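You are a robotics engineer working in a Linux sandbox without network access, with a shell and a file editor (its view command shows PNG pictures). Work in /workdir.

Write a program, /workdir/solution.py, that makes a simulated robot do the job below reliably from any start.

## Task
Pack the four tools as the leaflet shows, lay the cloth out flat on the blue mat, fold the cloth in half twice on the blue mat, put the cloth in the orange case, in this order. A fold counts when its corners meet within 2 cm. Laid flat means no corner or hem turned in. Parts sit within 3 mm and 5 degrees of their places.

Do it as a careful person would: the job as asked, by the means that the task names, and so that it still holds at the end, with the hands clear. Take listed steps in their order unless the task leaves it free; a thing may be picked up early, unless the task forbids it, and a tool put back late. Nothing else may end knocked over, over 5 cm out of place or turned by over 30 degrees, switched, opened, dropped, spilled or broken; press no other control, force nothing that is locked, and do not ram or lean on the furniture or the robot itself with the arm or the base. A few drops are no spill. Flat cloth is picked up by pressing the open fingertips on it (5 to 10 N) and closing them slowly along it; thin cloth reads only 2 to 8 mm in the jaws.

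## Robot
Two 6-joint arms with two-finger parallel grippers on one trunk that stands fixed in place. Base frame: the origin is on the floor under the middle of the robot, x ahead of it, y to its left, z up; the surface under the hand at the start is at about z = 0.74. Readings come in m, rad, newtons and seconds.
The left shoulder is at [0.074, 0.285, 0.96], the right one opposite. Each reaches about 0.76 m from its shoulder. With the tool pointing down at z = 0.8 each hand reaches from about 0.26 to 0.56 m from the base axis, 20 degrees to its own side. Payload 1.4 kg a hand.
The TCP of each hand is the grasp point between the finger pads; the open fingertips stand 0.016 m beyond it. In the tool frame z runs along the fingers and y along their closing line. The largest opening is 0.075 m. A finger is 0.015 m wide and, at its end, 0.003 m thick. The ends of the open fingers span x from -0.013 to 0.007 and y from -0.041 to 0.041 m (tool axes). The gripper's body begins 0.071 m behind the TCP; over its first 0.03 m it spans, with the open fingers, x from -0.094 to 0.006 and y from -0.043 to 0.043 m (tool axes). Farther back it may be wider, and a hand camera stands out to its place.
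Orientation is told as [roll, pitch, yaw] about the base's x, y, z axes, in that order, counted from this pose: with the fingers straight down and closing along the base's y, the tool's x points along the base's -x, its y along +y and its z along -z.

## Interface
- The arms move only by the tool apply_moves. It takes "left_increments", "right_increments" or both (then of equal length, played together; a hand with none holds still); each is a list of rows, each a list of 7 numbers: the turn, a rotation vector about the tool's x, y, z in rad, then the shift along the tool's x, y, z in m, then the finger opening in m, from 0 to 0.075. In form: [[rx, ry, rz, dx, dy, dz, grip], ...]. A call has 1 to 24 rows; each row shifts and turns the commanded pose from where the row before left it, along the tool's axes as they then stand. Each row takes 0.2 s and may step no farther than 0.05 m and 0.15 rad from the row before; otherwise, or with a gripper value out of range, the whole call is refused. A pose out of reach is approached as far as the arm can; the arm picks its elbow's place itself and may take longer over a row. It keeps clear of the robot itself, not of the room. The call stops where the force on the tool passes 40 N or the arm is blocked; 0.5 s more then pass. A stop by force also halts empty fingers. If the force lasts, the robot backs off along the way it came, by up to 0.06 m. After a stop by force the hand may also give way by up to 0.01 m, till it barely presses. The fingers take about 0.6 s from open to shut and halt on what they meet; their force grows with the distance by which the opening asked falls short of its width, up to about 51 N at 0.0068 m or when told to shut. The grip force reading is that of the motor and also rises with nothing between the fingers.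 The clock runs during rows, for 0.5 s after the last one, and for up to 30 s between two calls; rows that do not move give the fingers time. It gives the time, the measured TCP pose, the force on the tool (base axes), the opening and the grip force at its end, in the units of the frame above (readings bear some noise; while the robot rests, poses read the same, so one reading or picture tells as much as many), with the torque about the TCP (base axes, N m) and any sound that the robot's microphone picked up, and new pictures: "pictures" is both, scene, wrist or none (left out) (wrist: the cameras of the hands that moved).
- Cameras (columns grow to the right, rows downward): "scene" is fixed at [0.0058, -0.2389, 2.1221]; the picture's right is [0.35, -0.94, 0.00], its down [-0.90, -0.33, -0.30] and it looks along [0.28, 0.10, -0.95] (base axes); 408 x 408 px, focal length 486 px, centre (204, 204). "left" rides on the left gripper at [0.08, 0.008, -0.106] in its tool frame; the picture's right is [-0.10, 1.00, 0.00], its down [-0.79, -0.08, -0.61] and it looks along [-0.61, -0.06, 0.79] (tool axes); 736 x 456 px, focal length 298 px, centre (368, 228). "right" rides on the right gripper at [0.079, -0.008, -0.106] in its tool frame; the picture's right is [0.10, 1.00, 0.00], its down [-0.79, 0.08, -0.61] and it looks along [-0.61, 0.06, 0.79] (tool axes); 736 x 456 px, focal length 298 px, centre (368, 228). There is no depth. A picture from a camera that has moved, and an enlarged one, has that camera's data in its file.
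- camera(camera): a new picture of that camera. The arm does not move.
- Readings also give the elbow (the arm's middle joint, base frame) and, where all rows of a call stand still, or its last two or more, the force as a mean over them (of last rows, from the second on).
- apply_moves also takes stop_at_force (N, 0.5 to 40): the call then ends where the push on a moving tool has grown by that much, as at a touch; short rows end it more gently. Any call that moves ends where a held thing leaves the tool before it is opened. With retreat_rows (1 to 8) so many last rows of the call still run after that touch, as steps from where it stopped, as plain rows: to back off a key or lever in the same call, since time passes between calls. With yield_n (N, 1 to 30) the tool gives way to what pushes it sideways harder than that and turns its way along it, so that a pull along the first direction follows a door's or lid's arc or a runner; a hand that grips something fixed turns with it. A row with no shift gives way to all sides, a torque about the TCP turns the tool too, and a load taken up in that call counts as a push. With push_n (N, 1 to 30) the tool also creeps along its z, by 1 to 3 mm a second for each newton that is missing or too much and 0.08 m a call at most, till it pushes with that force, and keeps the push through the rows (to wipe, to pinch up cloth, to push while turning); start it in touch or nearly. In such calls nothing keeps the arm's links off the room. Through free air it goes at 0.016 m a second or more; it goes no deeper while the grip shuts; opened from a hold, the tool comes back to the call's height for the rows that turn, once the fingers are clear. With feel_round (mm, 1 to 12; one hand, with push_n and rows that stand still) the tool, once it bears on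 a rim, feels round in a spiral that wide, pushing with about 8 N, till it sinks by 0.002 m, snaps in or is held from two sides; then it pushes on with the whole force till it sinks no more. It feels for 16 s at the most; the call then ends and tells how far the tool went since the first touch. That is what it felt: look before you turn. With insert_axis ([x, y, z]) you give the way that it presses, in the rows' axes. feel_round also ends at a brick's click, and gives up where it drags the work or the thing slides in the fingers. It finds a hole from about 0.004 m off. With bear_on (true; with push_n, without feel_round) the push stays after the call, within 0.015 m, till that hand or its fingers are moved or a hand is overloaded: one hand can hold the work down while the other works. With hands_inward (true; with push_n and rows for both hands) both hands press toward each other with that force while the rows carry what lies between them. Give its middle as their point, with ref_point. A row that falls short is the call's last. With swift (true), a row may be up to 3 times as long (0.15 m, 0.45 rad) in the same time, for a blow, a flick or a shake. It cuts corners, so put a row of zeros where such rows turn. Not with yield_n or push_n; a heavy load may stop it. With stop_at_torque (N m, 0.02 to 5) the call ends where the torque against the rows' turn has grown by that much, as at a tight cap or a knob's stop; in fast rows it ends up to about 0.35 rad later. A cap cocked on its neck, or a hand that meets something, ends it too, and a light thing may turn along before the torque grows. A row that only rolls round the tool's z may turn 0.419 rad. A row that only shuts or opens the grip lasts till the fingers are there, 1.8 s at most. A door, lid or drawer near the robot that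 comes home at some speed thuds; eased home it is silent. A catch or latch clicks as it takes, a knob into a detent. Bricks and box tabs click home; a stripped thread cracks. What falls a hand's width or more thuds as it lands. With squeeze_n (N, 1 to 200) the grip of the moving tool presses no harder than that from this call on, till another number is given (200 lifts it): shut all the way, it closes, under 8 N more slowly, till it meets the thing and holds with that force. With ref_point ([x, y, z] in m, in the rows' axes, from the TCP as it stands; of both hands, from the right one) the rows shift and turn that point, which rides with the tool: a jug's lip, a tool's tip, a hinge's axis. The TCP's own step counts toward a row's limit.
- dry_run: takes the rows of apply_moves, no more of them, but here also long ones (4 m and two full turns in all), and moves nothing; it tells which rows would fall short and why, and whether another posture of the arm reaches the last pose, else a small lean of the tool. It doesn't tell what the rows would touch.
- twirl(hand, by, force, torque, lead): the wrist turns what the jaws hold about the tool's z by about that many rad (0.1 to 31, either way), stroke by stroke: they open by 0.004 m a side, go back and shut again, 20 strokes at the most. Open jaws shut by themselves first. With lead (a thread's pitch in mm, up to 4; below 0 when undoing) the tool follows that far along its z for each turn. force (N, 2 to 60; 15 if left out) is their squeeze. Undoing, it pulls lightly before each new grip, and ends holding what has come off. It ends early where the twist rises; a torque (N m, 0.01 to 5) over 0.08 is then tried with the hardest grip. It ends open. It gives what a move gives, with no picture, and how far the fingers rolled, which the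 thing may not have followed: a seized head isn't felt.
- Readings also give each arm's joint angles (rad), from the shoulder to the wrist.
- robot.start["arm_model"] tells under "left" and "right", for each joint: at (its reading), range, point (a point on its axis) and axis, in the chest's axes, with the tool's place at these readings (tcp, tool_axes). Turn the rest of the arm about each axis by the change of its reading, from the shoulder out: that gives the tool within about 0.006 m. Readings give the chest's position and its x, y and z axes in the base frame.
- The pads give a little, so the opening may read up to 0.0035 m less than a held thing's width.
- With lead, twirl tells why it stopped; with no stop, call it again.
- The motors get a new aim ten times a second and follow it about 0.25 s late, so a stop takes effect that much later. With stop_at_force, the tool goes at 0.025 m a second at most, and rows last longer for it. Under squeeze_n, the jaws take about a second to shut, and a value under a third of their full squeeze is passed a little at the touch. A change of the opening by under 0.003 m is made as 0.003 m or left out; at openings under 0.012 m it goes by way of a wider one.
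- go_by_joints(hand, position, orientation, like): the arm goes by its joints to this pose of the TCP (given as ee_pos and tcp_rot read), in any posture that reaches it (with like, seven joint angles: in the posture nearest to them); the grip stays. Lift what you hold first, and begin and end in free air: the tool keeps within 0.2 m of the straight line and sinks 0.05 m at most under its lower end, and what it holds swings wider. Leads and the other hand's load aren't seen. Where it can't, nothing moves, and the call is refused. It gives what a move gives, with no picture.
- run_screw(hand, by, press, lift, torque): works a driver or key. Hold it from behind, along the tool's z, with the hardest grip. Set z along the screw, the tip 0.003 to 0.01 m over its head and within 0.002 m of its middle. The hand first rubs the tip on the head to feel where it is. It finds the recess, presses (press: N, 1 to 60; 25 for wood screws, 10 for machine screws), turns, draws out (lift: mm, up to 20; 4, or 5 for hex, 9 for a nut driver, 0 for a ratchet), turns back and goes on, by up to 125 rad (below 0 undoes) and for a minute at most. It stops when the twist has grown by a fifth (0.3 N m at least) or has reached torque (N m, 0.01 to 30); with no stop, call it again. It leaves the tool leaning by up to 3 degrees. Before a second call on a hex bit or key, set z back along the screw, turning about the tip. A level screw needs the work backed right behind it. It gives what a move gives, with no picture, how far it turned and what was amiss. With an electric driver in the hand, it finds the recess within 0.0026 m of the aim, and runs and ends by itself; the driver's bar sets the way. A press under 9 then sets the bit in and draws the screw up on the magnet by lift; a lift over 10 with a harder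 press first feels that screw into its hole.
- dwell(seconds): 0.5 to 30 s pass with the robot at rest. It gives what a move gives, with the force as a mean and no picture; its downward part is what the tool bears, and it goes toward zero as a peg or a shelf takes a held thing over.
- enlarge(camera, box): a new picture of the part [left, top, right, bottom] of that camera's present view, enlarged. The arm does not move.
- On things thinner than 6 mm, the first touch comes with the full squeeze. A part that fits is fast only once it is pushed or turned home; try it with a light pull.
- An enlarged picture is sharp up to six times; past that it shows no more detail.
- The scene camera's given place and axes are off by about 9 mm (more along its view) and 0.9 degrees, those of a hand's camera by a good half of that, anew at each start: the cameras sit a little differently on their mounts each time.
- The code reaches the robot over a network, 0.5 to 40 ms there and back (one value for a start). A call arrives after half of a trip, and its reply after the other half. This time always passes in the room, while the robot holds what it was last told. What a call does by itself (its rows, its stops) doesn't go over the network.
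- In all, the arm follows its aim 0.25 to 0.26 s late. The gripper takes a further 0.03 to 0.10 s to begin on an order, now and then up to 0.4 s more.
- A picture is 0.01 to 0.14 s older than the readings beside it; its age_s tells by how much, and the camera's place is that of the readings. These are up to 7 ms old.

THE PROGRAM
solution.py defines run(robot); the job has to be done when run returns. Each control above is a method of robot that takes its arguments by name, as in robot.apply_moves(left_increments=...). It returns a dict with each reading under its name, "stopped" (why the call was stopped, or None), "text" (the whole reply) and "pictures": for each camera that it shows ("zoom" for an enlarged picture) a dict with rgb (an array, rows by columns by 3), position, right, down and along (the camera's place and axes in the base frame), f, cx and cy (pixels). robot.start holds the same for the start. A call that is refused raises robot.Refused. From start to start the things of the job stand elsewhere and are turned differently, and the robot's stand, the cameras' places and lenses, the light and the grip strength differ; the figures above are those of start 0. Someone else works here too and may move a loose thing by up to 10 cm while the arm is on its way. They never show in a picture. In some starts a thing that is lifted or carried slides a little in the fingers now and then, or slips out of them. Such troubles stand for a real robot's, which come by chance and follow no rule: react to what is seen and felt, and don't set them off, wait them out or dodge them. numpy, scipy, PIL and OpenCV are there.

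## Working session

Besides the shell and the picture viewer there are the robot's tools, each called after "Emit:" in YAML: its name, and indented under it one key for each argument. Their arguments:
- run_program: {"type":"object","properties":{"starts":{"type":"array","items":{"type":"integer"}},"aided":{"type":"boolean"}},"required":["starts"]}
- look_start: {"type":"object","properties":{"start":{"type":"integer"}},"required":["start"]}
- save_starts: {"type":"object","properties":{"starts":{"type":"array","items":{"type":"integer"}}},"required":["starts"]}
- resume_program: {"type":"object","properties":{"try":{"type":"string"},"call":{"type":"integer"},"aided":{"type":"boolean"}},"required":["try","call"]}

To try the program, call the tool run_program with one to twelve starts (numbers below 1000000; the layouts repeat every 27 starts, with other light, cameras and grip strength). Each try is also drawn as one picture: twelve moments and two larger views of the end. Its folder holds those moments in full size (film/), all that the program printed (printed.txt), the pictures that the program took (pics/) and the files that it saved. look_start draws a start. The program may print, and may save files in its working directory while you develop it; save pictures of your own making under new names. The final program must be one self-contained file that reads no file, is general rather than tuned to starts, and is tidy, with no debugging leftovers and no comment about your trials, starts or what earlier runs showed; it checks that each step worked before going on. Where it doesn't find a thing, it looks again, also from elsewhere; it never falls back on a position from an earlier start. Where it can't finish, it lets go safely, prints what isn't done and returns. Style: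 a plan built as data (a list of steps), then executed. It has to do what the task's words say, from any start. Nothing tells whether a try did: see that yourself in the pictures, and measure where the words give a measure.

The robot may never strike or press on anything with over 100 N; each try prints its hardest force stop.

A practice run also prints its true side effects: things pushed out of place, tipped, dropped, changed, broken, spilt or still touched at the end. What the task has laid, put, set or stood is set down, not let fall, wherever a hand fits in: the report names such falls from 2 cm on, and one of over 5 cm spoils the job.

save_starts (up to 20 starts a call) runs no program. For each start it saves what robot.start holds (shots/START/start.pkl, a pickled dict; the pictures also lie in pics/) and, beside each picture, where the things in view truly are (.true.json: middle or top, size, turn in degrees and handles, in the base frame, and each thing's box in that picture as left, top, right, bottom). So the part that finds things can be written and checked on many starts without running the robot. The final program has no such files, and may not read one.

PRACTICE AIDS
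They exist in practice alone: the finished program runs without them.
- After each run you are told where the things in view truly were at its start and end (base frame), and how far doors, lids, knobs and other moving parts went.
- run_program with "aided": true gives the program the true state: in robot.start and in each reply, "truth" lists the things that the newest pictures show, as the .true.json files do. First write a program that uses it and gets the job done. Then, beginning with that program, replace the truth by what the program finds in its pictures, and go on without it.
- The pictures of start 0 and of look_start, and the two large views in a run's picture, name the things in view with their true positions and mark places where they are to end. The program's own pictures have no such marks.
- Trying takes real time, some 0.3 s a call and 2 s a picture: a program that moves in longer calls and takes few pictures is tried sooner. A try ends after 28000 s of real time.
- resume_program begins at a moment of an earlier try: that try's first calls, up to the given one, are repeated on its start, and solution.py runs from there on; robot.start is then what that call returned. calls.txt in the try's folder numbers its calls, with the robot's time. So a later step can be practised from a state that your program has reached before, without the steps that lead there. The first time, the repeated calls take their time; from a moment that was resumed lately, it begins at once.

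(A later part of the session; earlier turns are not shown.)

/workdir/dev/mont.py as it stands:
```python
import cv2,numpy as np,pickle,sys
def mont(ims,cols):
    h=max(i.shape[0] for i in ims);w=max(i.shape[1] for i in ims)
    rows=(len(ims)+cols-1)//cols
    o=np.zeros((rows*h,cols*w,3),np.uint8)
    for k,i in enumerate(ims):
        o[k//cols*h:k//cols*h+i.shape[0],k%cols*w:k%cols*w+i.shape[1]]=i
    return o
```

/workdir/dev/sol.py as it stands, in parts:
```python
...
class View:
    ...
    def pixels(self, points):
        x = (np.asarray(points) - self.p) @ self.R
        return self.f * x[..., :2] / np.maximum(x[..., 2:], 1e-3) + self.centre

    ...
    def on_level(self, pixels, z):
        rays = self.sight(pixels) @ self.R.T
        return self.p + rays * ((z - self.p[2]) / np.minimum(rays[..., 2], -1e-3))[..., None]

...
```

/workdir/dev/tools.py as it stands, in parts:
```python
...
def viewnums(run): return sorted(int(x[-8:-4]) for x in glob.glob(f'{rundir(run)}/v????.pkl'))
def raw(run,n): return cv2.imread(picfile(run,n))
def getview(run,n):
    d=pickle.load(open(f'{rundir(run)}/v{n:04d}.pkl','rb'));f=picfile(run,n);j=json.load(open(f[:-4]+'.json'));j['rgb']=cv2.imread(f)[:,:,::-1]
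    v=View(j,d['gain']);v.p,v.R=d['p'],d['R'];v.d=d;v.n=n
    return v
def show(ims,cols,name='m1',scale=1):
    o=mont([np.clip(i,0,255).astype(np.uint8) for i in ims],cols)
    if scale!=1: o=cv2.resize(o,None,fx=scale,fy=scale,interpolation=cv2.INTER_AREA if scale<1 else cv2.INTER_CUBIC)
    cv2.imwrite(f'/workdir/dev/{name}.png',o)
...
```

```bash
cd /workdir/dev; cat e3.py e4.py e4b.py tools.py build.py
```

```text
VIEWS=[[0.41, 0.04, 0.9, 0.27, 0.5, -0.08],[0.35, 0.15, 0.9, 1.16, 0.52, 0.67],[0.36, 0.34, 0.89, -0.09, -0.21, 0.6],[0.3, 0.19, 0.95, 1.44, -0.1, 0.42],[0.5, 0.26, 0.95, 0.73, 0.24, 0.95],[0.39, 0.3, 0.9, 1.43, 0.63, -0.62]]
def park(rig,h): rig.go(h,[0.3,0.42*SIDE[h],1.0],aim(0.3*SIDE[h],0.3),by_joints=True)
def calibrate(rig,robot,hands=('right','left')):
    rig.mat=m=find_mat([View(robot.start['pictures'][c]) for c in('scene','left','right')])
    if DBG.truth: rig.mat=m=np.r_[DBG.truth['blue mat']['top'][:2],0]
    for h in SIDE: rig.look(h)
    park(rig,'left')
    for h in hands:
        s=SIDE[h]
        for c in VIEWS:
            rig.go(h,[c[0]+0.5*(m[0]-0.41),m[1]*0.8+s*c[1],c[2]],aim(-s*c[3],c[4],-s*c[5]),by_joints=True,rest=1)
            rig.look(h)
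        DBG.log(h,np.round(rig.arms[h].model*np.r_[[57.3]*12,[1000]*3,[57.3]*3,[1000]*3,[57.3]*3],1).tolist())
        if h!=hands[-1]: park(rig,h)
def lookat(rig,h,target,dist,heading,tilt,spin=0,px=(368,120),**k):
    R=aim(heading,tilt,spin);lp,lR=rig.arms[h].lens()
    ray=R@lR@unit([(px[0]-368)/297.6,(px[1]-228)/297.6,1])
    rig.go(h,np.array(target)-dist*ray-R@lp,R,rest=1,**k)
def zoom(rig,h,target,half):
    v=rig.look(h);u=v.pixels(np.array(target));hw=np.array([half,half*456/736]);u=np.clip(u,hw,v.size-hw)
    return rig.look(h,np.r_[u-hw,u+hw])
def cl(tag=''):
    c=DBG.truth['cloth'];C=np.array(c['own_corners']);DBG.log(tag,'cloth',C.tolist(),c['lies_open'],c['top_z'],np.round(norm(C-np.roll(C,1,0)),3));return C
def snap(rig,centre,half=0.35):
    s=View(DBG.scene,1);u=s.pixels(np.array(centre));r=s.f*half/norm(np.array(centre)-s.p)
    r=min(r,203);u=np.clip(u,r,408-r)
    pic=rig.robot.enlarge(camera='scene',box=[int(x) for x in np.r_[u-r,u+r]])['pictures']['zoom'];DBG.view('scene',View(pic,1),pic)
def reach(rig,h,p,closing=None,tilt0=0):
    hd=bearing(np.array(p)-shoulder(h))
    for t in np.arange(tilt0,1.6,0.05):
        for sp in ([0] if closing is None else sorted([wrap(closing-hd-np.pi/2,np.pi)+k*np.pi for k in(-1,0,1)],key=abs)):
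            R=aim(hd,t,0) if closing is None else aim(hd+sp,t)
            if joint_room(rig.arms[h].joints_for(np.array(p),R))>0.08: return R
    raise Trouble('no reach')
def pinch(rig,h,xy,closing=None,w=0.035,z=MAT_Z,push=7):
    p=at(xy,z+TIP);R=reach(rig,h,p,closing);p=at(xy,z)-R@[0,0,TIP]
    rig.go(h,p+[0,0,0.07],R,w)
    rig.go(h,p+[0,0,0.008],R,step=0.02);rig.settle(h,p+[0,0,0.008],R,0.002,2);f0=rig.arms[h].force
    rig.go(h,rows=6,push_n=push);a=rig.arms[h];DBG.log('pressed',np.round((a.pose[0]-p)*1000,1),a.force-f0)
    rig.go(h,grip=0,rows=8,push_n=push,rest=2);DBG.log('shut',np.round((a.pose[0]-p)*1000,1),a.force-f0,a.opening,rig.reply[h+'_grip_force'])
    rig.go(h,p+[0,0,0.05],R,step=0.02);DBG.log('lifted',a.opening,np.round(a.pose[0],3));cl()
    return R
def hold(rig,goals,tilt=0,**k):
    rig.move({h:(np.array(p),reach(rig,h,p,None,tilt),None) for h,p in goals.items()},**k)
def run(robot):
    rig=Rig(robot);calibrate(rig,robot,('right','left'));T=DBG.truth;m=rig.mat;mid=np.array([m[0],m[1]+0.1,0.85])
    park(rig,'left');DBG.checkpoint()
    C=cl();c=np.array(T['cloth']['centre'])
    pinch(rig,'left',C[0,:2]+0.02*unit(c[:2]-C[0,:2]),bearing(c-C[0])+np.pi/2,z=TABLE_Z);rig.look('left')
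    hold(rig,{'left':[0.4,0.35,0.95]});hold(rig,{'left':[0.45,m[1]+0.15,1.2]},rest=5);cl('hang');snap(rig,[0.45,m[1]+0.15,0.98])
    lookat(rig,'right',[0.45,m[1]+0.15,0.98],0.42,1.3,0.75,px=(368,190),by_joints=True);rig.look('right');park(rig,'right')
    hold(rig,{'left':[0.45,m[1]-0.1,1.17]});
    for y,z in((0,1.05),(0.15,0.9),(0.3,0.78)): hold(rig,{'left':[0.42,m[1]+y,z]},step=0.025)
    C=cl('laid');snap(rig,mid)
    lookat(rig,'right',at(m,0.742),0.36,1.2,-0.1,px=(368,130),by_joints=True);rig.look('right')
    k=1 if C[1,2]>C[3,2] else 3
    pinch(rig,'right',C[k,:2]+0.015*unit(C.mean(0)[:2]-C[k,:2]));rig.look('right')
    hold(rig,{'left':[0.42,m[1]+0.12,0.95],'right':[0.42,m[1]-0.12,0.95]})
    hold(rig,{'left':[m[0]+0.15,m[1]+0.13,1.1],'right':[m[0]+0.15,m[1]-0.13,1.1]},rest=5);cl('two');snap(rig,[m[0]+0.15,m[1],0.95])
    for w in(0.135,0.14,0.145):
        hold(rig,{'left':[m[0]+0.15,m[1]+w,1.1],'right':[m[0]+0.15,m[1]-w,1.1]},rest=2);DBG.log(w,[(a.force,a.opening,np.round(a.pose[0],3)) for a in rig.arms.values()]);cl()
    for x,z in((0.13,1.03),(0.05,0.93),(-0.05,0.83),(-0.12,0.765)):
        hold(rig,{'left':[m[0]+x,m[1]+0.135,z],'right':[m[0]+x,m[1]-0.135,z]},step=0.025);cl()
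    snap(rig,mid)
    rig.move({h:(None,None,0.03) for h in SIDE},rest=3)
    rig.move({h:(a.pose[0]+[0,0,0.06],a.pose[1],None) for h,a in rig.arms.items()});cl('released')
    park(rig,'left');lookat(rig,'right',at(m,0.742),0.36,1.2,-0.1,px=(368,130),by_joints=True);rig.look('right');snap(rig,mid)
import glob,pickle,json,os,re,sys
from sol import *
from mont import mont
np.set_printoptions(precision=3,suppress=True,linewidth=160)
def rundir(r): return r if r.startswith('/') else glob.glob('/workdir/runs/'+r+'*')[0]
def picfile(run,n):
    ns=viewnums(run);f=sorted(glob.glob(f'{rundir(run)}/pics/*.png'),key=lambda x:int(os.path.basename(x).split('_')[0]));return f[len(f)-len(ns)+ns.index(n)]
def viewnums(run): return sorted(int(x[-8:-4]) for x in glob.glob(f'{rundir(run)}/v????.pkl'))
def raw(run,n): return cv2.imread(picfile(run,n))
def getview(run,n):
    d=pickle.load(open(f'{rundir(run)}/v{n:04d}.pkl','rb'));f=picfile(run,n);j=json.load(open(f[:-4]+'.json'));j['rgb']=cv2.imread(f)[:,:,::-1]
    v=View(j,d['gain']);v.p,v.R=d['p'],d['R'];v.d=d;v.n=n
    return v
def show(ims,cols,name='m1',scale=1):
    o=mont([np.clip(i,0,255).astype(np.uint8) for i in ims],cols)
    if scale!=1: o=cv2.resize(o,None,fx=scale,fy=scale,interpolation=cv2.INTER_AREA if scale<1 else cv2.INTER_CUBIC)
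    cv2.imwrite(f'/workdir/dev/{name}.png',o)
def ortho(v,x0,x1,y0,y1,z,res):
    X,Y=np.meshgrid(np.arange(x1,x0,-res),np.arange(y1,y0,-res),indexing='ij')
    return v.sample(v.rgb,v.pixels(at(np.dstack([X,Y]),z)))[...,::-1].copy()
import sys,glob,re
args=[a for a in sys.argv[1:] if not a.startswith('-')]
final='--final' in sys.argv
parts=[p for p in sorted(glob.glob('/workdir/dev/src/*.py')) if '05_dbg' not in p]
src=''.join(open(p).read() for p in parts)
if final: src=''.join(l for l in src.splitlines(True) if not l.rstrip().endswith('#dbg')).rstrip()+'\n'
else:
    src=src.replace('\nTABLE_Z =','\n'+open('/workdir/dev/src/05_dbg.py').read()+'\nTABLE_Z =',1)
    open('/workdir/dev/sol.py','w').write(src)
    for a in args: src+='\n'+open('/workdir/dev/'+a).read()
compile(src,'solution.py','exec')
if '--lib' not in sys.argv: open('/workdir/solution.py','w').write(src)
```

```bash
cd /workdir/dev; cat ../runs/009_start16/dbg.txt | tail -30; ls ../runs/009_start16 ../runs/009_start16/pics; python -c "
from tools import *
for r in ('009_start16','009_start9'):
    ns=viewnums(r);print(ns)
ims=[]
for r in ('009_start16','009_start9'):
    ns=viewnums(r)[-4:]
    ims+= [cv2.resize(raw(r,n),(736,456)) if raw(r,n).shape[1]==736 else cv2.copyMakeBorder(cv2.resize(raw(r,n),(456,456)),0,0,0,280,0) for n in ns]
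show(ims[:4],2,'m1');show(ims[4:],2,'m2')
"
```

```text
[1 0s 1r] register left True [-10.5  -0.6   3.9] [-0.48 -3.02 -2.25]
[2 0s 2r] register right True [-3.5  2.3  3. ] [-0.17 -0.83  0.67]
[5 5s 8r] register right True [ 0.7 -0.5 -2.9] [-0.06 -0.22  0.13]
[7 8s 14r] register right True [-2.4 -4.6 -1.7] [-0.06  0.43  0.16]
[9 12s 18r] register right True [ 1.5 -0.2 -0.6] [ 0.02 -0.08  0.02]
[11 14s 22r] register right True [0.7 0.9 0.6] [0.06 0.03 0.05]
[13 17s 25r] register right True [ 0.4 -1.2  0.5] [-0.04  0.04 -0.04]
[15 19s 29r] register right True [-0.8 -0.1 -0.2] [0.01 0.31 0.07]
[15 19s 29r] right [0.0, 0.6, -0.3, -0.2, 0.6, -0.5, 0.0, 0.0, 0.0, 0.2, 0.4, -0.0, -1.7, -0.3, 0.1, 0.0, -0.9, 0.2, 3.4, 2.6, -2.7, -0.3, -0.4, -0.0]
[18 25s 36r] register left True [-2.2  3.2 -2.6] [ 0.11 -0.2  -0.02]
[20 28s 40r] register left True [ 2.6 -1.2  1.3] [-0.3  -0.5   0.01]
[22 32s 45r] register left True [-0.1  0.7 -0.6] [ 0.04 -0.03 -0.09]
[24 34s 50r] register left True [ 0.4 -1.8  0.1] [-0.02  0.12 -0.01]
[26 36s 53r] register left True [-0.2  2.  -0.2] [0.03 0.05 0.17]
[28 39s 56r] register left True [-0.5 -0.4 -0.4] [-0.09  0.19 -0.1 ]
[28 39s 56r] left [0.1, 0.3, -0.5, -2.1, 1.5, -1.8, 0.0, 0.0, 0.0, 0.2, 0.3, -0.0, -9.7, -1.1, -0.0, -0.1, -0.9, -0.4, 4.8, 1.2, -8.0, -0.4, -0.2, 0.0]
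[29 41s 58r] checkpoint 29
[29 41s 58r]  cloth [[0.288, 0.414, 0.746], [0.319, 0.346, 0.742], [0.405, 0.233, 0.744], [0.478, 0.361, 0.78]] 0.26 0.8 [0.2   0.075 0.142 0.152]
[31 45s 64r] settle left [-1.2 -0.2 -2.5] [ 0.3  0.4 -0.4]
[32 45s 67r] settle left [ 1.3 -0.1  1.1] [-0.1 -0.2 -0.2]
[33 47s 71r] pressed [-0.5  0.4  1.4] [-0.26 -0.31  4.61]
[34 50s 84r] !! STOP stopped in row 6 (left hand): the held thing left the tool; the commanded pose is now the measured one
[34 50s 84r] shut [6.1 8.9 2. ] [0.12 0.22 7.4 ] 0.008 0.3
[35 52s 89r] lifted 0.002 [0.304 0.401 0.803]
[35 52s 89r]  cloth [[0.289, 0.409, 0.794], [0.298, 0.333, 0.76], [0.403, 0.235, 0.743], [0.48, 0.358, 0.776]] 0.25 0.844 [0.199 0.084 0.145 0.149]
[36 52s 90r] register left True [-0.9 -0.4  0.3] [ 0.06  0.05 -0.15]
[38 57s 112r] hang cloth [[0.443, 0.166, 1.182], [0.431, 0.132, 1.181], [0.518, 0.12, 0.989], [0.489, 0.146, 1.017]] 0.1 1.267 [0.172 0.036 0.211 0.048]
[41 60s 124r] register right True [ 0.4 -0.3  0.4] [ 0.04 -0.17 -0.03]
[46 71s 166r] laid cloth [[0.403, 0.305, 0.772], [0.434, 0.243, 0.756], [0.543, 0.06, 0.769], [0.494, 0.128, 0.779]] 0.22 0.811 [0.199 0.071 0.213 0.084]
../runs/009_start16:
calls.txt
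dbg.txt
film
film.png
pics
printed.txt
solution.py
state0029.pkl
v0001.pkl
v0002.pkl
v0005.pkl
v0007.pkl
v0009.pkl
v0011.pkl
v0013.pkl
v0015.pkl
v0018.pkl
v0020.pkl
v0022.pkl
v0024.pkl
v0026.pkl
v0028.pkl
v0036.pkl
v0039.pkl
v0041.pkl
v0047.pkl

../runs/009_start16/pics:
000_left.json
000_left.png
000_right.json
000_right.png
000_scene.json
000_scene.png
001_left.json
001_left.png
002_right.json
002_right.png
006_right.json
006_right.png
008_right.json
008_right.png
011_right.json
011_right.png
013_right.json
013_right.png
016_right.json
016_right.png
018_right.json
018_right.png
022_left.json
022_left.png
025_left.json
025_left.png
027_left.json
027_left.png
030_left.json
030_left.png
032_left.json
032_left.png
034_left.json
034_left.png
044_left.json
044_left.png
048_zoom.json
048_zoom.png
051_right.json
051_right.png
059_zoom.json
059_zoom.png
[1, 2, 5, 7, 9, 11, 13, 15, 18, 20, 22, 24, 26, 28, 36, 39, 41, 47]
[1, 2, 5, 7, 9, 11, 13, 15, 18, 20, 22, 24, 26, 28, 35, 38, 40, 46]
```

View /workdir/dev/m1.png

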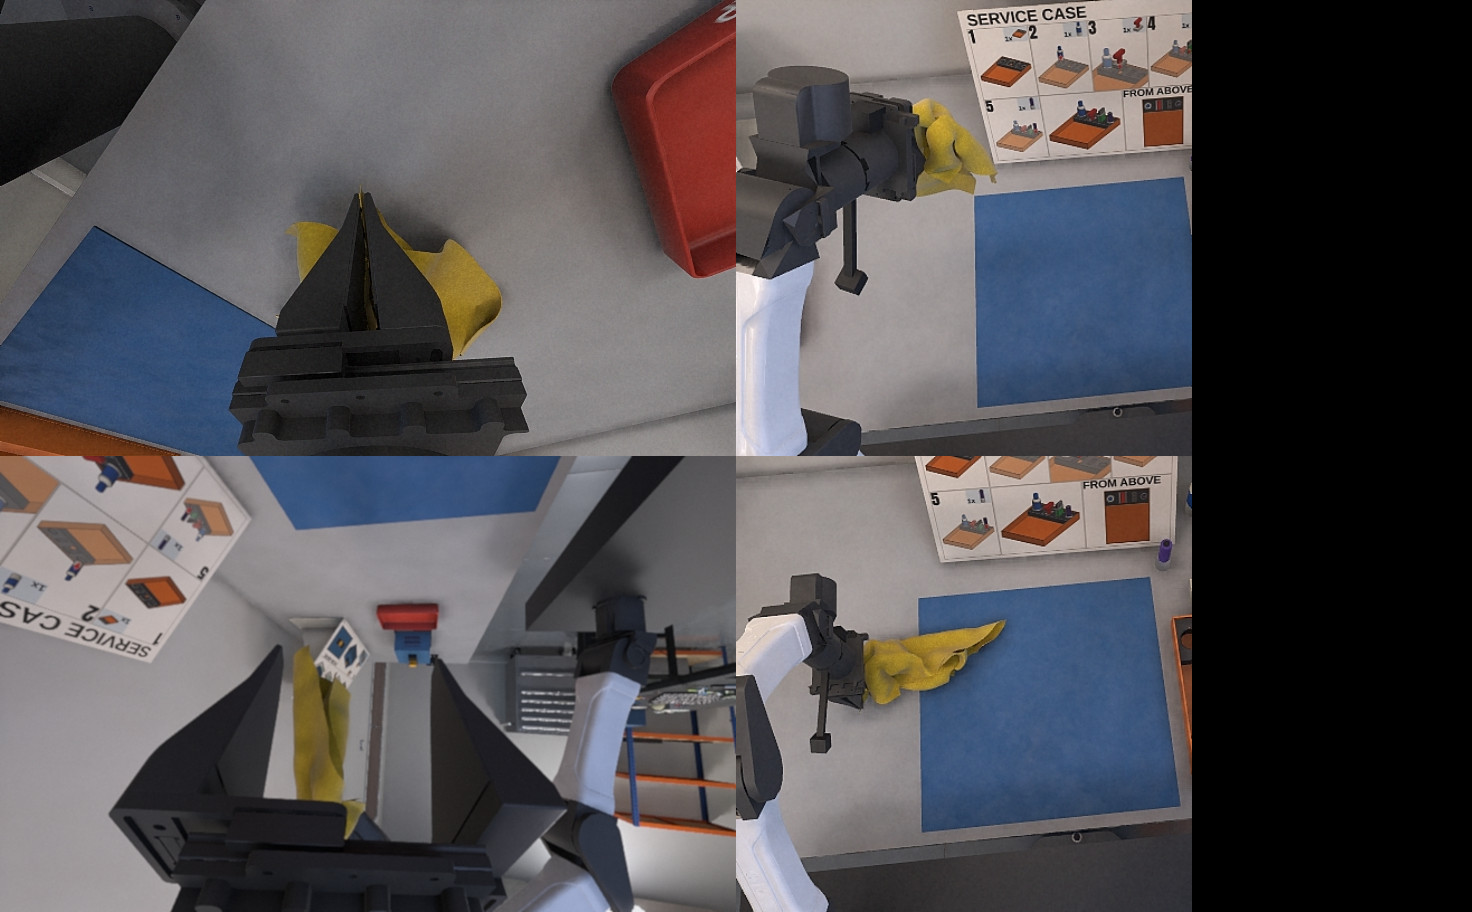

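View /workdir/dev/m2.png

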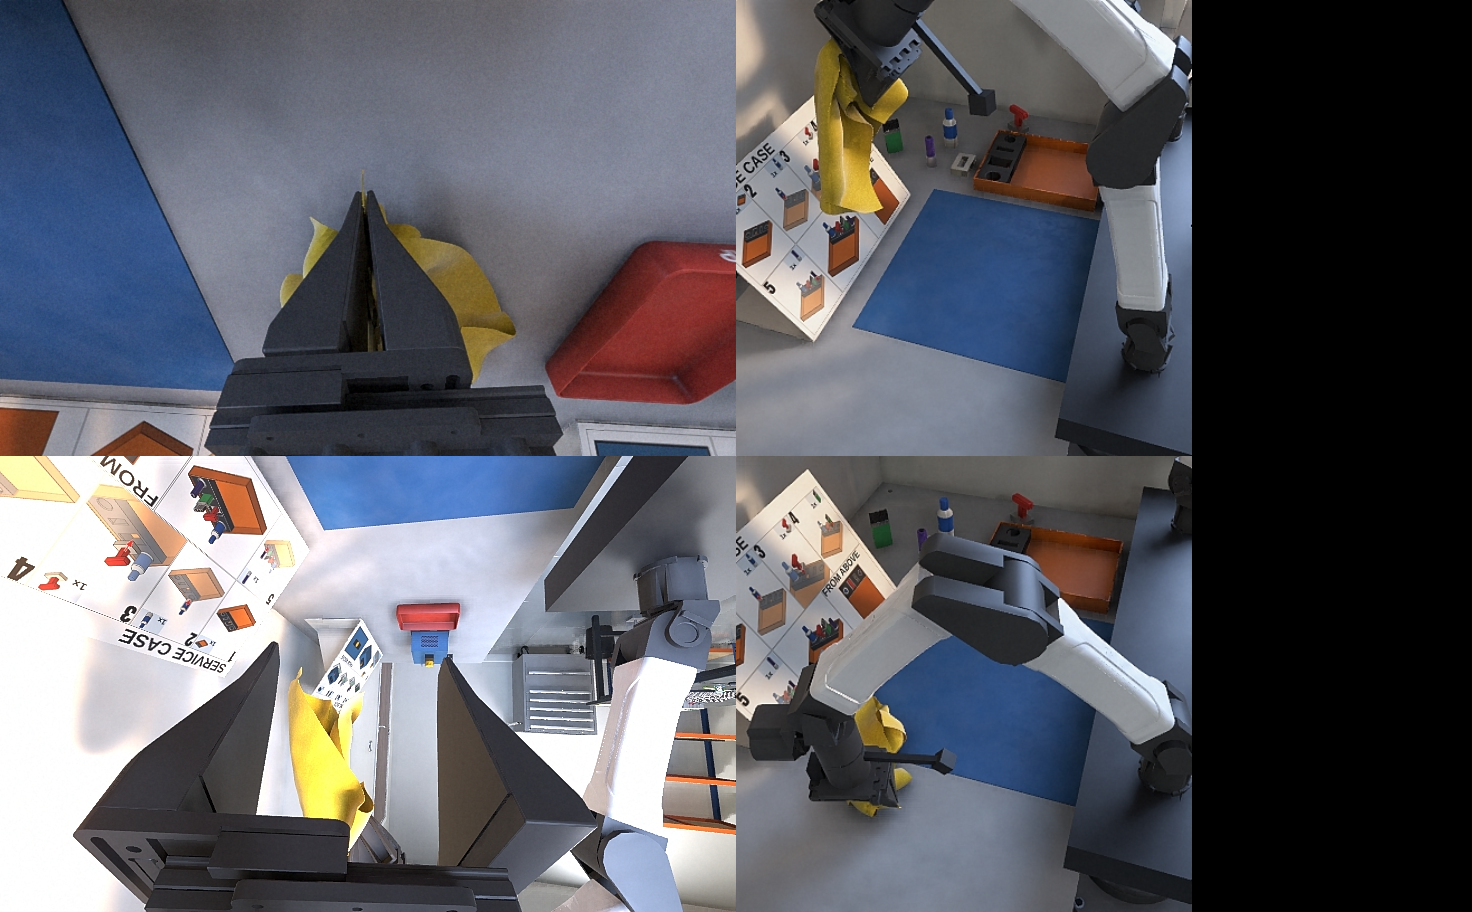

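```bash
cd /workdir/dev; cat > t2.py <<'E'
from tools import *
def box(x,y,z): return np.array([[a,b,c] for a in x for b in y for c in z],float)
SECT=[(0.016,-0.006,0.008,0.003),(0.0,-0.016,0.009,0.007),(-0.02,-0.042,0.01,0.016),(-0.045,-0.094,0.01,0.036),(-0.064,-0.094,0.01,0.036)]
def solids(w):
    out=[]
    for s in(-1,1):
        rings=[box((a,b),(s*w/2,s*(w/2+t)),(z,)) for z,a,b,t in SECT]
        out+=[np.vstack(p) for p in zip(rings,rings[1:])]
    out.append(box((-0.094,0.012),(-0.052,0.052),(-0.058,-0.095)))
    out.append(box((-0.075,-0.013),(-0.03,0.03),(-0.09,-0.2)))
    return out
ims=[]
for n in viewnums('007_start23'):
    if 57<=n<=74:
        v=getview('007_start23',n);print(n,v.d['hand'],v.f,v.d['opening'],[(h,np.round(p[0][0],3)) for h,p in v.d['poses'].items()])
        if v.f>300 and n<70: continue
        im=np.clip(raw('007_start23',n)*1.6,0,255).astype(np.uint8)
        for h,((p,R),w) in v.d['poses'].items():
            for S in solids(w):
                X=S@R.T+p
                if (((X-v.p)@v.R)[:,2]<0.002).any(): continue
                cv2.polylines(im,[cv2.convexHull(np.round(v.pixels(X)).astype(np.int32))],True,(0,255,0),1)
        ims.append(im)
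show(ims[:6],2)
E
python t2.py
```

```text
57 right 297.6 0.0749 [('left', array([0.301, 0.418, 1.   ])), ('right', array([ 0.332, -0.044,  0.855]))]
58 right 892.9 0.0749 [('left', array([0.301, 0.418, 1.   ])), ('right', array([ 0.332, -0.044,  0.855]))]
60 right 297.6 0.0502 [('left', array([0.301, 0.418, 1.   ])), ('right', array([ 0.331, -0.044,  0.854]))]
61 right 892.9 0.0502 [('left', array([0.301, 0.418, 1.   ])), ('right', array([ 0.331, -0.044,  0.854]))]
63 right 297.6 0.0251 [('left', array([0.301, 0.418, 1.   ])), ('right', array([ 0.331, -0.044,  0.854]))]
64 right 892.9 0.0251 [('left', array([0.301, 0.418, 1.   ])), ('right', array([ 0.331, -0.044,  0.854]))]
66 right 297.6 0.0 [('left', array([0.301, 0.418, 1.   ])), ('right', array([ 0.331, -0.044,  0.854]))]
67 right 892.9 0.0 [('left', array([0.301, 0.418, 1.   ])), ('right', array([ 0.331, -0.044,  0.854]))]
70 left 297.6 0.0749 [('left', array([0.35 , 0.078, 1.05 ])), ('right', array([ 0.33 , -0.087,  0.93 ]))]
72 left 297.6 0.0749 [('left', array([0.35 , 0.078, 1.05 ])), ('right', array([ 0.35 , -0.12 ,  0.931]))]
74 left 297.6 0.0749 [('left', array([0.35 , 0.078, 1.05 ])), ('right', array([ 0.351, -0.122,  0.929]))]
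```

View /workdir/dev/m1.png

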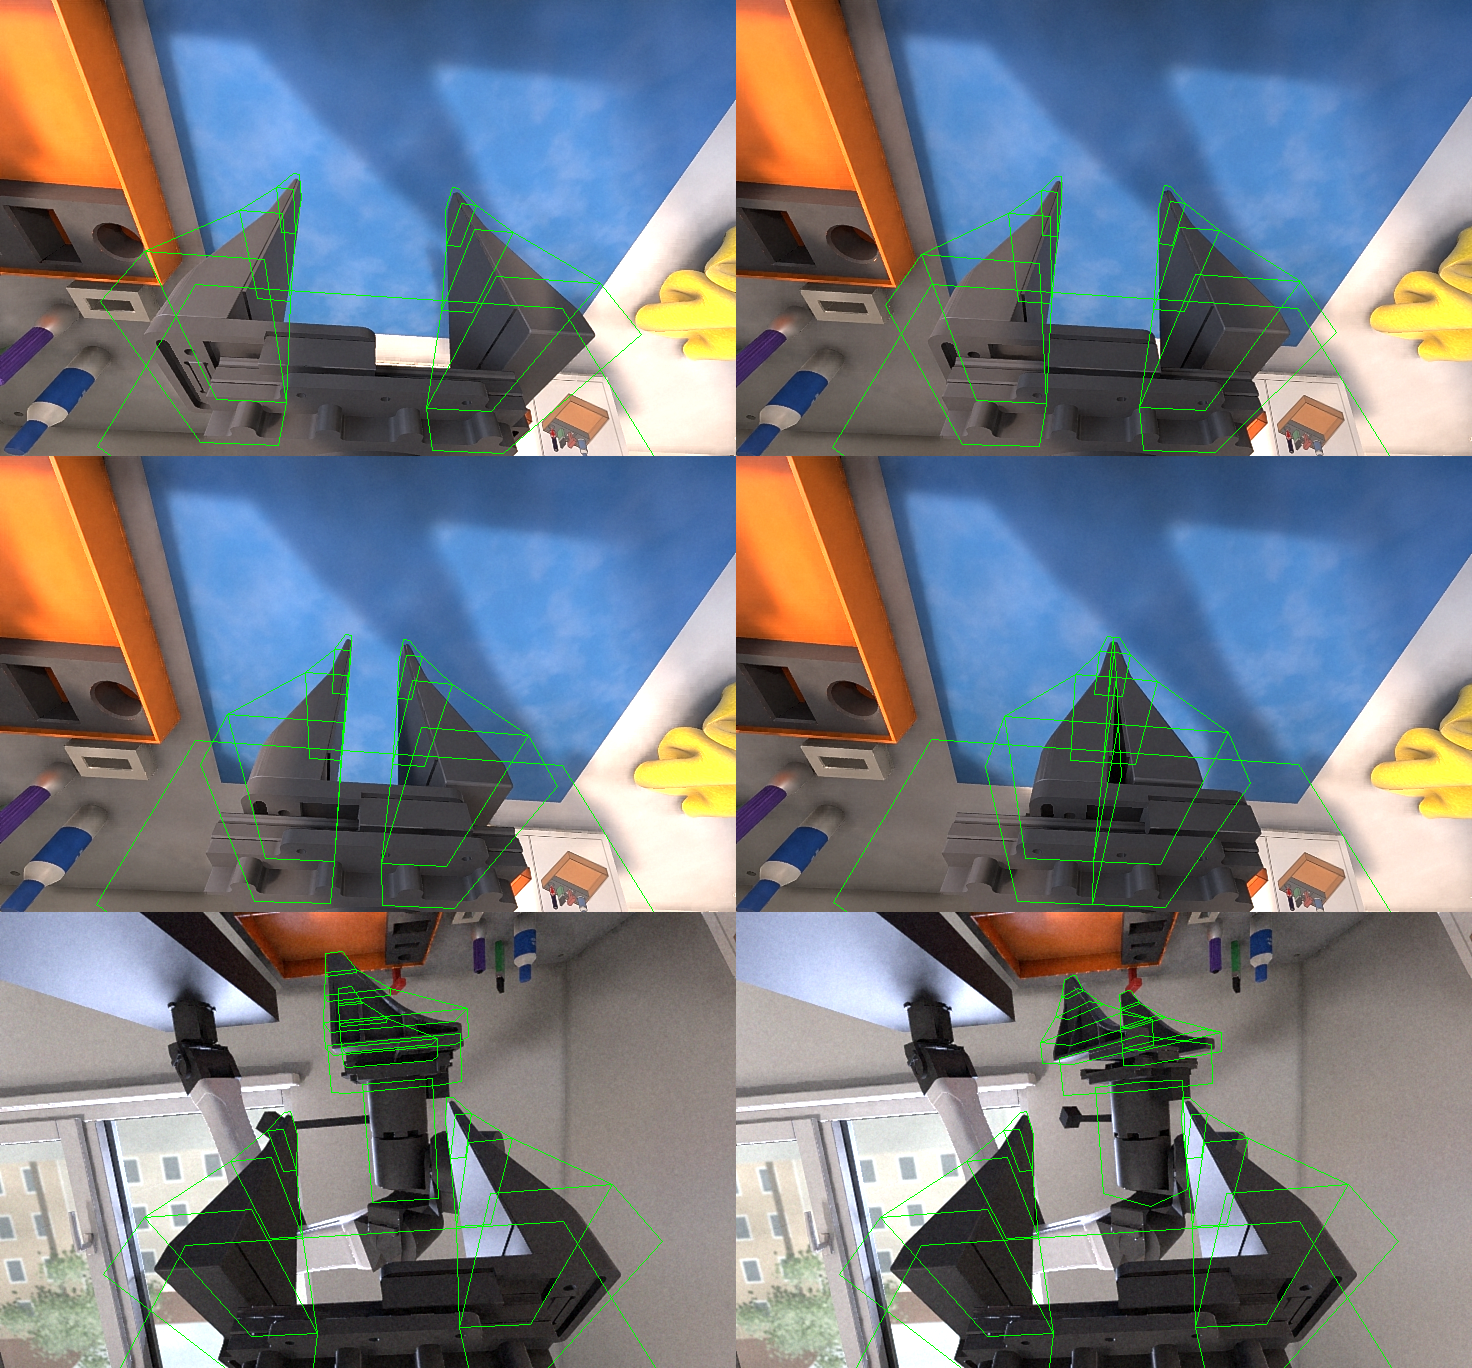

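```bash
cd /workdir/dev; cat > t3.py <<'E'
from tools import *
v=getview('009_start16',41);print(v.p,v.d['mat'])
for z in (0.87,0.88,0.893): print(z,v.on_level(np.array([[526,163],[528,148],[690,0],[625,175]]),z))
print('table edge',v.on_level(np.array([[545,60],[510,140]]),0.74))
print('leaflet bottom',v.on_level(np.array([[250,60],[178,0]]),0.74))
v2=getview('007_start23',70)
for z in (0.87,0.88,0.893): print(z,v2.on_level(np.array([[277,108],[275,78],[165,0],[190,92]]),z))
v3=getview('009_start9',40);print(v3.p,v3.d['mat'])
for z in (0.87,0.88,0.893): print(z,v3.on_level(np.array([[546,154],[545,113],[650,0]]),z))
for k,t in v.d['truth'].items(): print(k,{a:b for a,b in t.items() if a not in('name','box')})
E
python t3.py; cat ../runs/009_start16/calls.txt | sed -n 30,50p | cut -c1-150
```

```text
[ 0.361 -0.236  1.099] [0.41 0.01 0.  ]
0.87 [[ 0.188  0.339  0.87 ]
 [ 0.205  0.273  0.87 ]
 [ 0.168  0.007  0.87 ]
 [-0.009  0.406  0.87 ]]
0.88 [[ 0.196  0.314  0.88 ]
 [ 0.212  0.251  0.88 ]
 [ 0.176 -0.004  0.88 ]
 [ 0.007  0.378  0.88 ]]
0.893 [[ 0.206  0.281  0.893]
 [ 0.22   0.222  0.893]
 [ 0.187 -0.018  0.893]
 [ 0.028  0.342  0.893]]
table edge [[0.19  0.231 0.74 ]
 [0.172 0.512 0.74 ]]
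leaflet bottom [[0.678 0.175 0.74 ]
 [0.712 0.055 0.74 ]]
0.87 [[ 0.173 -0.383  0.87 ]
 [ 0.221 -0.234  0.87 ]
 [ 0.194 -0.049  0.87 ]
 [ 0.082 -0.257  0.87 ]]
0.88 [[ 0.185 -0.346  0.88 ]
 [ 0.229 -0.206  0.88 ]
 [ 0.204 -0.033  0.88 ]
 [ 0.098 -0.228  0.88 ]]
0.893 [[ 0.199 -0.299  0.893]
 [ 0.24  -0.171  0.893]
 [ 0.217 -0.012  0.893]
 [ 0.12  -0.19   0.893]]
[ 0.363 -0.137  1.097] [0.36 0.11 0.  ]
0.87 [[0.173 0.398 0.87 ]
 [0.22  0.263 0.87 ]
 [0.2   0.102 0.87 ]]
0.88 [[0.182 0.375 0.88 ]
 [0.227 0.246 0.88 ]
 [0.207 0.092 0.88 ]]
0.893 [[0.192 0.344 0.893]
 [0.235 0.223 0.893]
 [0.216 0.078 0.893]]
screen spray {'centre': [0.737, -0.293, 0.793], 'size': [0.034, 0.034, 0.106], 'yaw': 53.0, 'tilt': 0, 'foot_top_z': [0.74, 0.846]}
module puller {'centre': [0.635, -0.436, 0.772], 'size': [0.032, 0.06, 0.064], 'yaw': -113.0, 'tilt': 0, 'foot_top_z': [0.74, 0.804]}
dusting brush {'centre': [0.446, -0.508, 0.785], 'size': [0.041, 0.013, 0.09], 'yaw': 60.0, 'tilt': 0, 'foot_top_z': [0.74, 0.829]}
pocket torch {'centre': [0.631, -0.22, 0.782], 'size': [0.026, 0.026, 0.084], 'yaw': 152.0, 'tilt': 0, 'foot_top_z': [0.74, 0.824]}
cloth {'centre': [0.492, 0.153, 1.152], 'corners': [[0.431, 0.132, 1.181], [0.459, 0.086, 1.139], [0.544, 0.133, 1.023], [0.495, 0.24, 1.046]], 'top_z': 1.267, 'own_corners': [[0.443, 0.166, 1.182], [0.431, 0.132, 1.181], [0.516, 0.115, 0.989], [0.486, 0.146, 1.017]], 'lies_open': 0.1}
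blue mat {'top': [0.41, 0.01, 0.742], 'size': [0.41, 0.4], 'yaw': -90.0}
orange case {'top': [0.338, -0.325, 0.744], 'size': [0.204, 0.204], 'yaw': -90.0}
service case {'centre': [0.375, -0.325, 0.758], 'size': [0.212, 0.286, 0.036], 'yaw': -90.0, 'tilt': 0, 'foot_top_z': [0.74, 0.776]}
brush holder {'centre': [0.57, -0.295, 0.749], 'size': [0.068, 0.044, 0.018], 'yaw': -90.0, 'tilt': 0, 'foot_top_z': [0.74, 0.758]}
scrap tray {'centre': [0.43, 0.595, 0.755], 'size': [0.13, 0.17, 0.03], 'yaw': -90.0, 'tilt': 0, 'foot_top_z': [0.74, 0.77]}
case leaflet {'centre': [0.766, -0.038, 0.873], 'size': [0.42, 0.193, 0.265], 'yaw': -91.0, 'tilt': 0, 'foot_top_z': [0.74, 1.005]}
hood knob {'centre': [0.425, 0.83, 0.836], 'size': [0.028, 0.028, 0.017], 'yaw': -90.0, 'tilt': 0, 'foot_top_z': [0.827, 0.844]}
sending box hood {'centre': [0.425, 0.83, 0.787], 'size': [0.18, 0.12, 0.08], 'yaw': -90.0, 'tilt': 0, 'foot_top_z': [0.747, 0.827]}
30 43.3 s apply_moves
31 44.7 s apply_moves
32 45.4 s apply_moves
33 47.2 s apply_moves
34 50.4 s apply_moves
35 51.5 s apply_moves
36 51.6 s camera
37 53.5 s apply_moves
38 56.7 s apply_moves
39 56.7 s enlarge
40 59.9 s apply_moves
41 59.9 s camera
42 62.9 s apply_moves
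43 65.0 s apply_moves
44 66.9 s apply_moves
45 69.3 s apply_moves
46 71.4 s apply_moves
47 71.4 s enlarge
```

```bash
cd /workdir/dev; cat > t3.py <<'E'
from tools import *
ims=[]
def box(x,y,z): return np.array([[a,b,c] for a in x for b in y for c in z],float)
B=box((0.0,0.15),(-0.42,0.42),(0.86,0.89))
for r,n in(('009_start16',41),('009_start9',40),('007_start23',70),('009_start9',46)):
    v=getview(r,n);im=np.clip(raw(r,n)*1.4,0,255).astype(np.uint8)
    for i in range(8):
        for j in range(i):
            if (B[i]!=B[j]).sum()==1:
                X=np.linspace(B[i],B[j],30);X=X[((X-v.p)@v.R)[:,2]>0.02]
                cv2.polylines(im,[np.round(v.pixels(X)).astype(np.int32)],False,(0,255,0),1)
    ims.append(im if im.shape[1]==736 else cv2.copyMakeBorder(cv2.resize(im,(456,456)),0,0,0,280,0))
show(ims,2)
E
python t3.py
```

```text
(no output)
```

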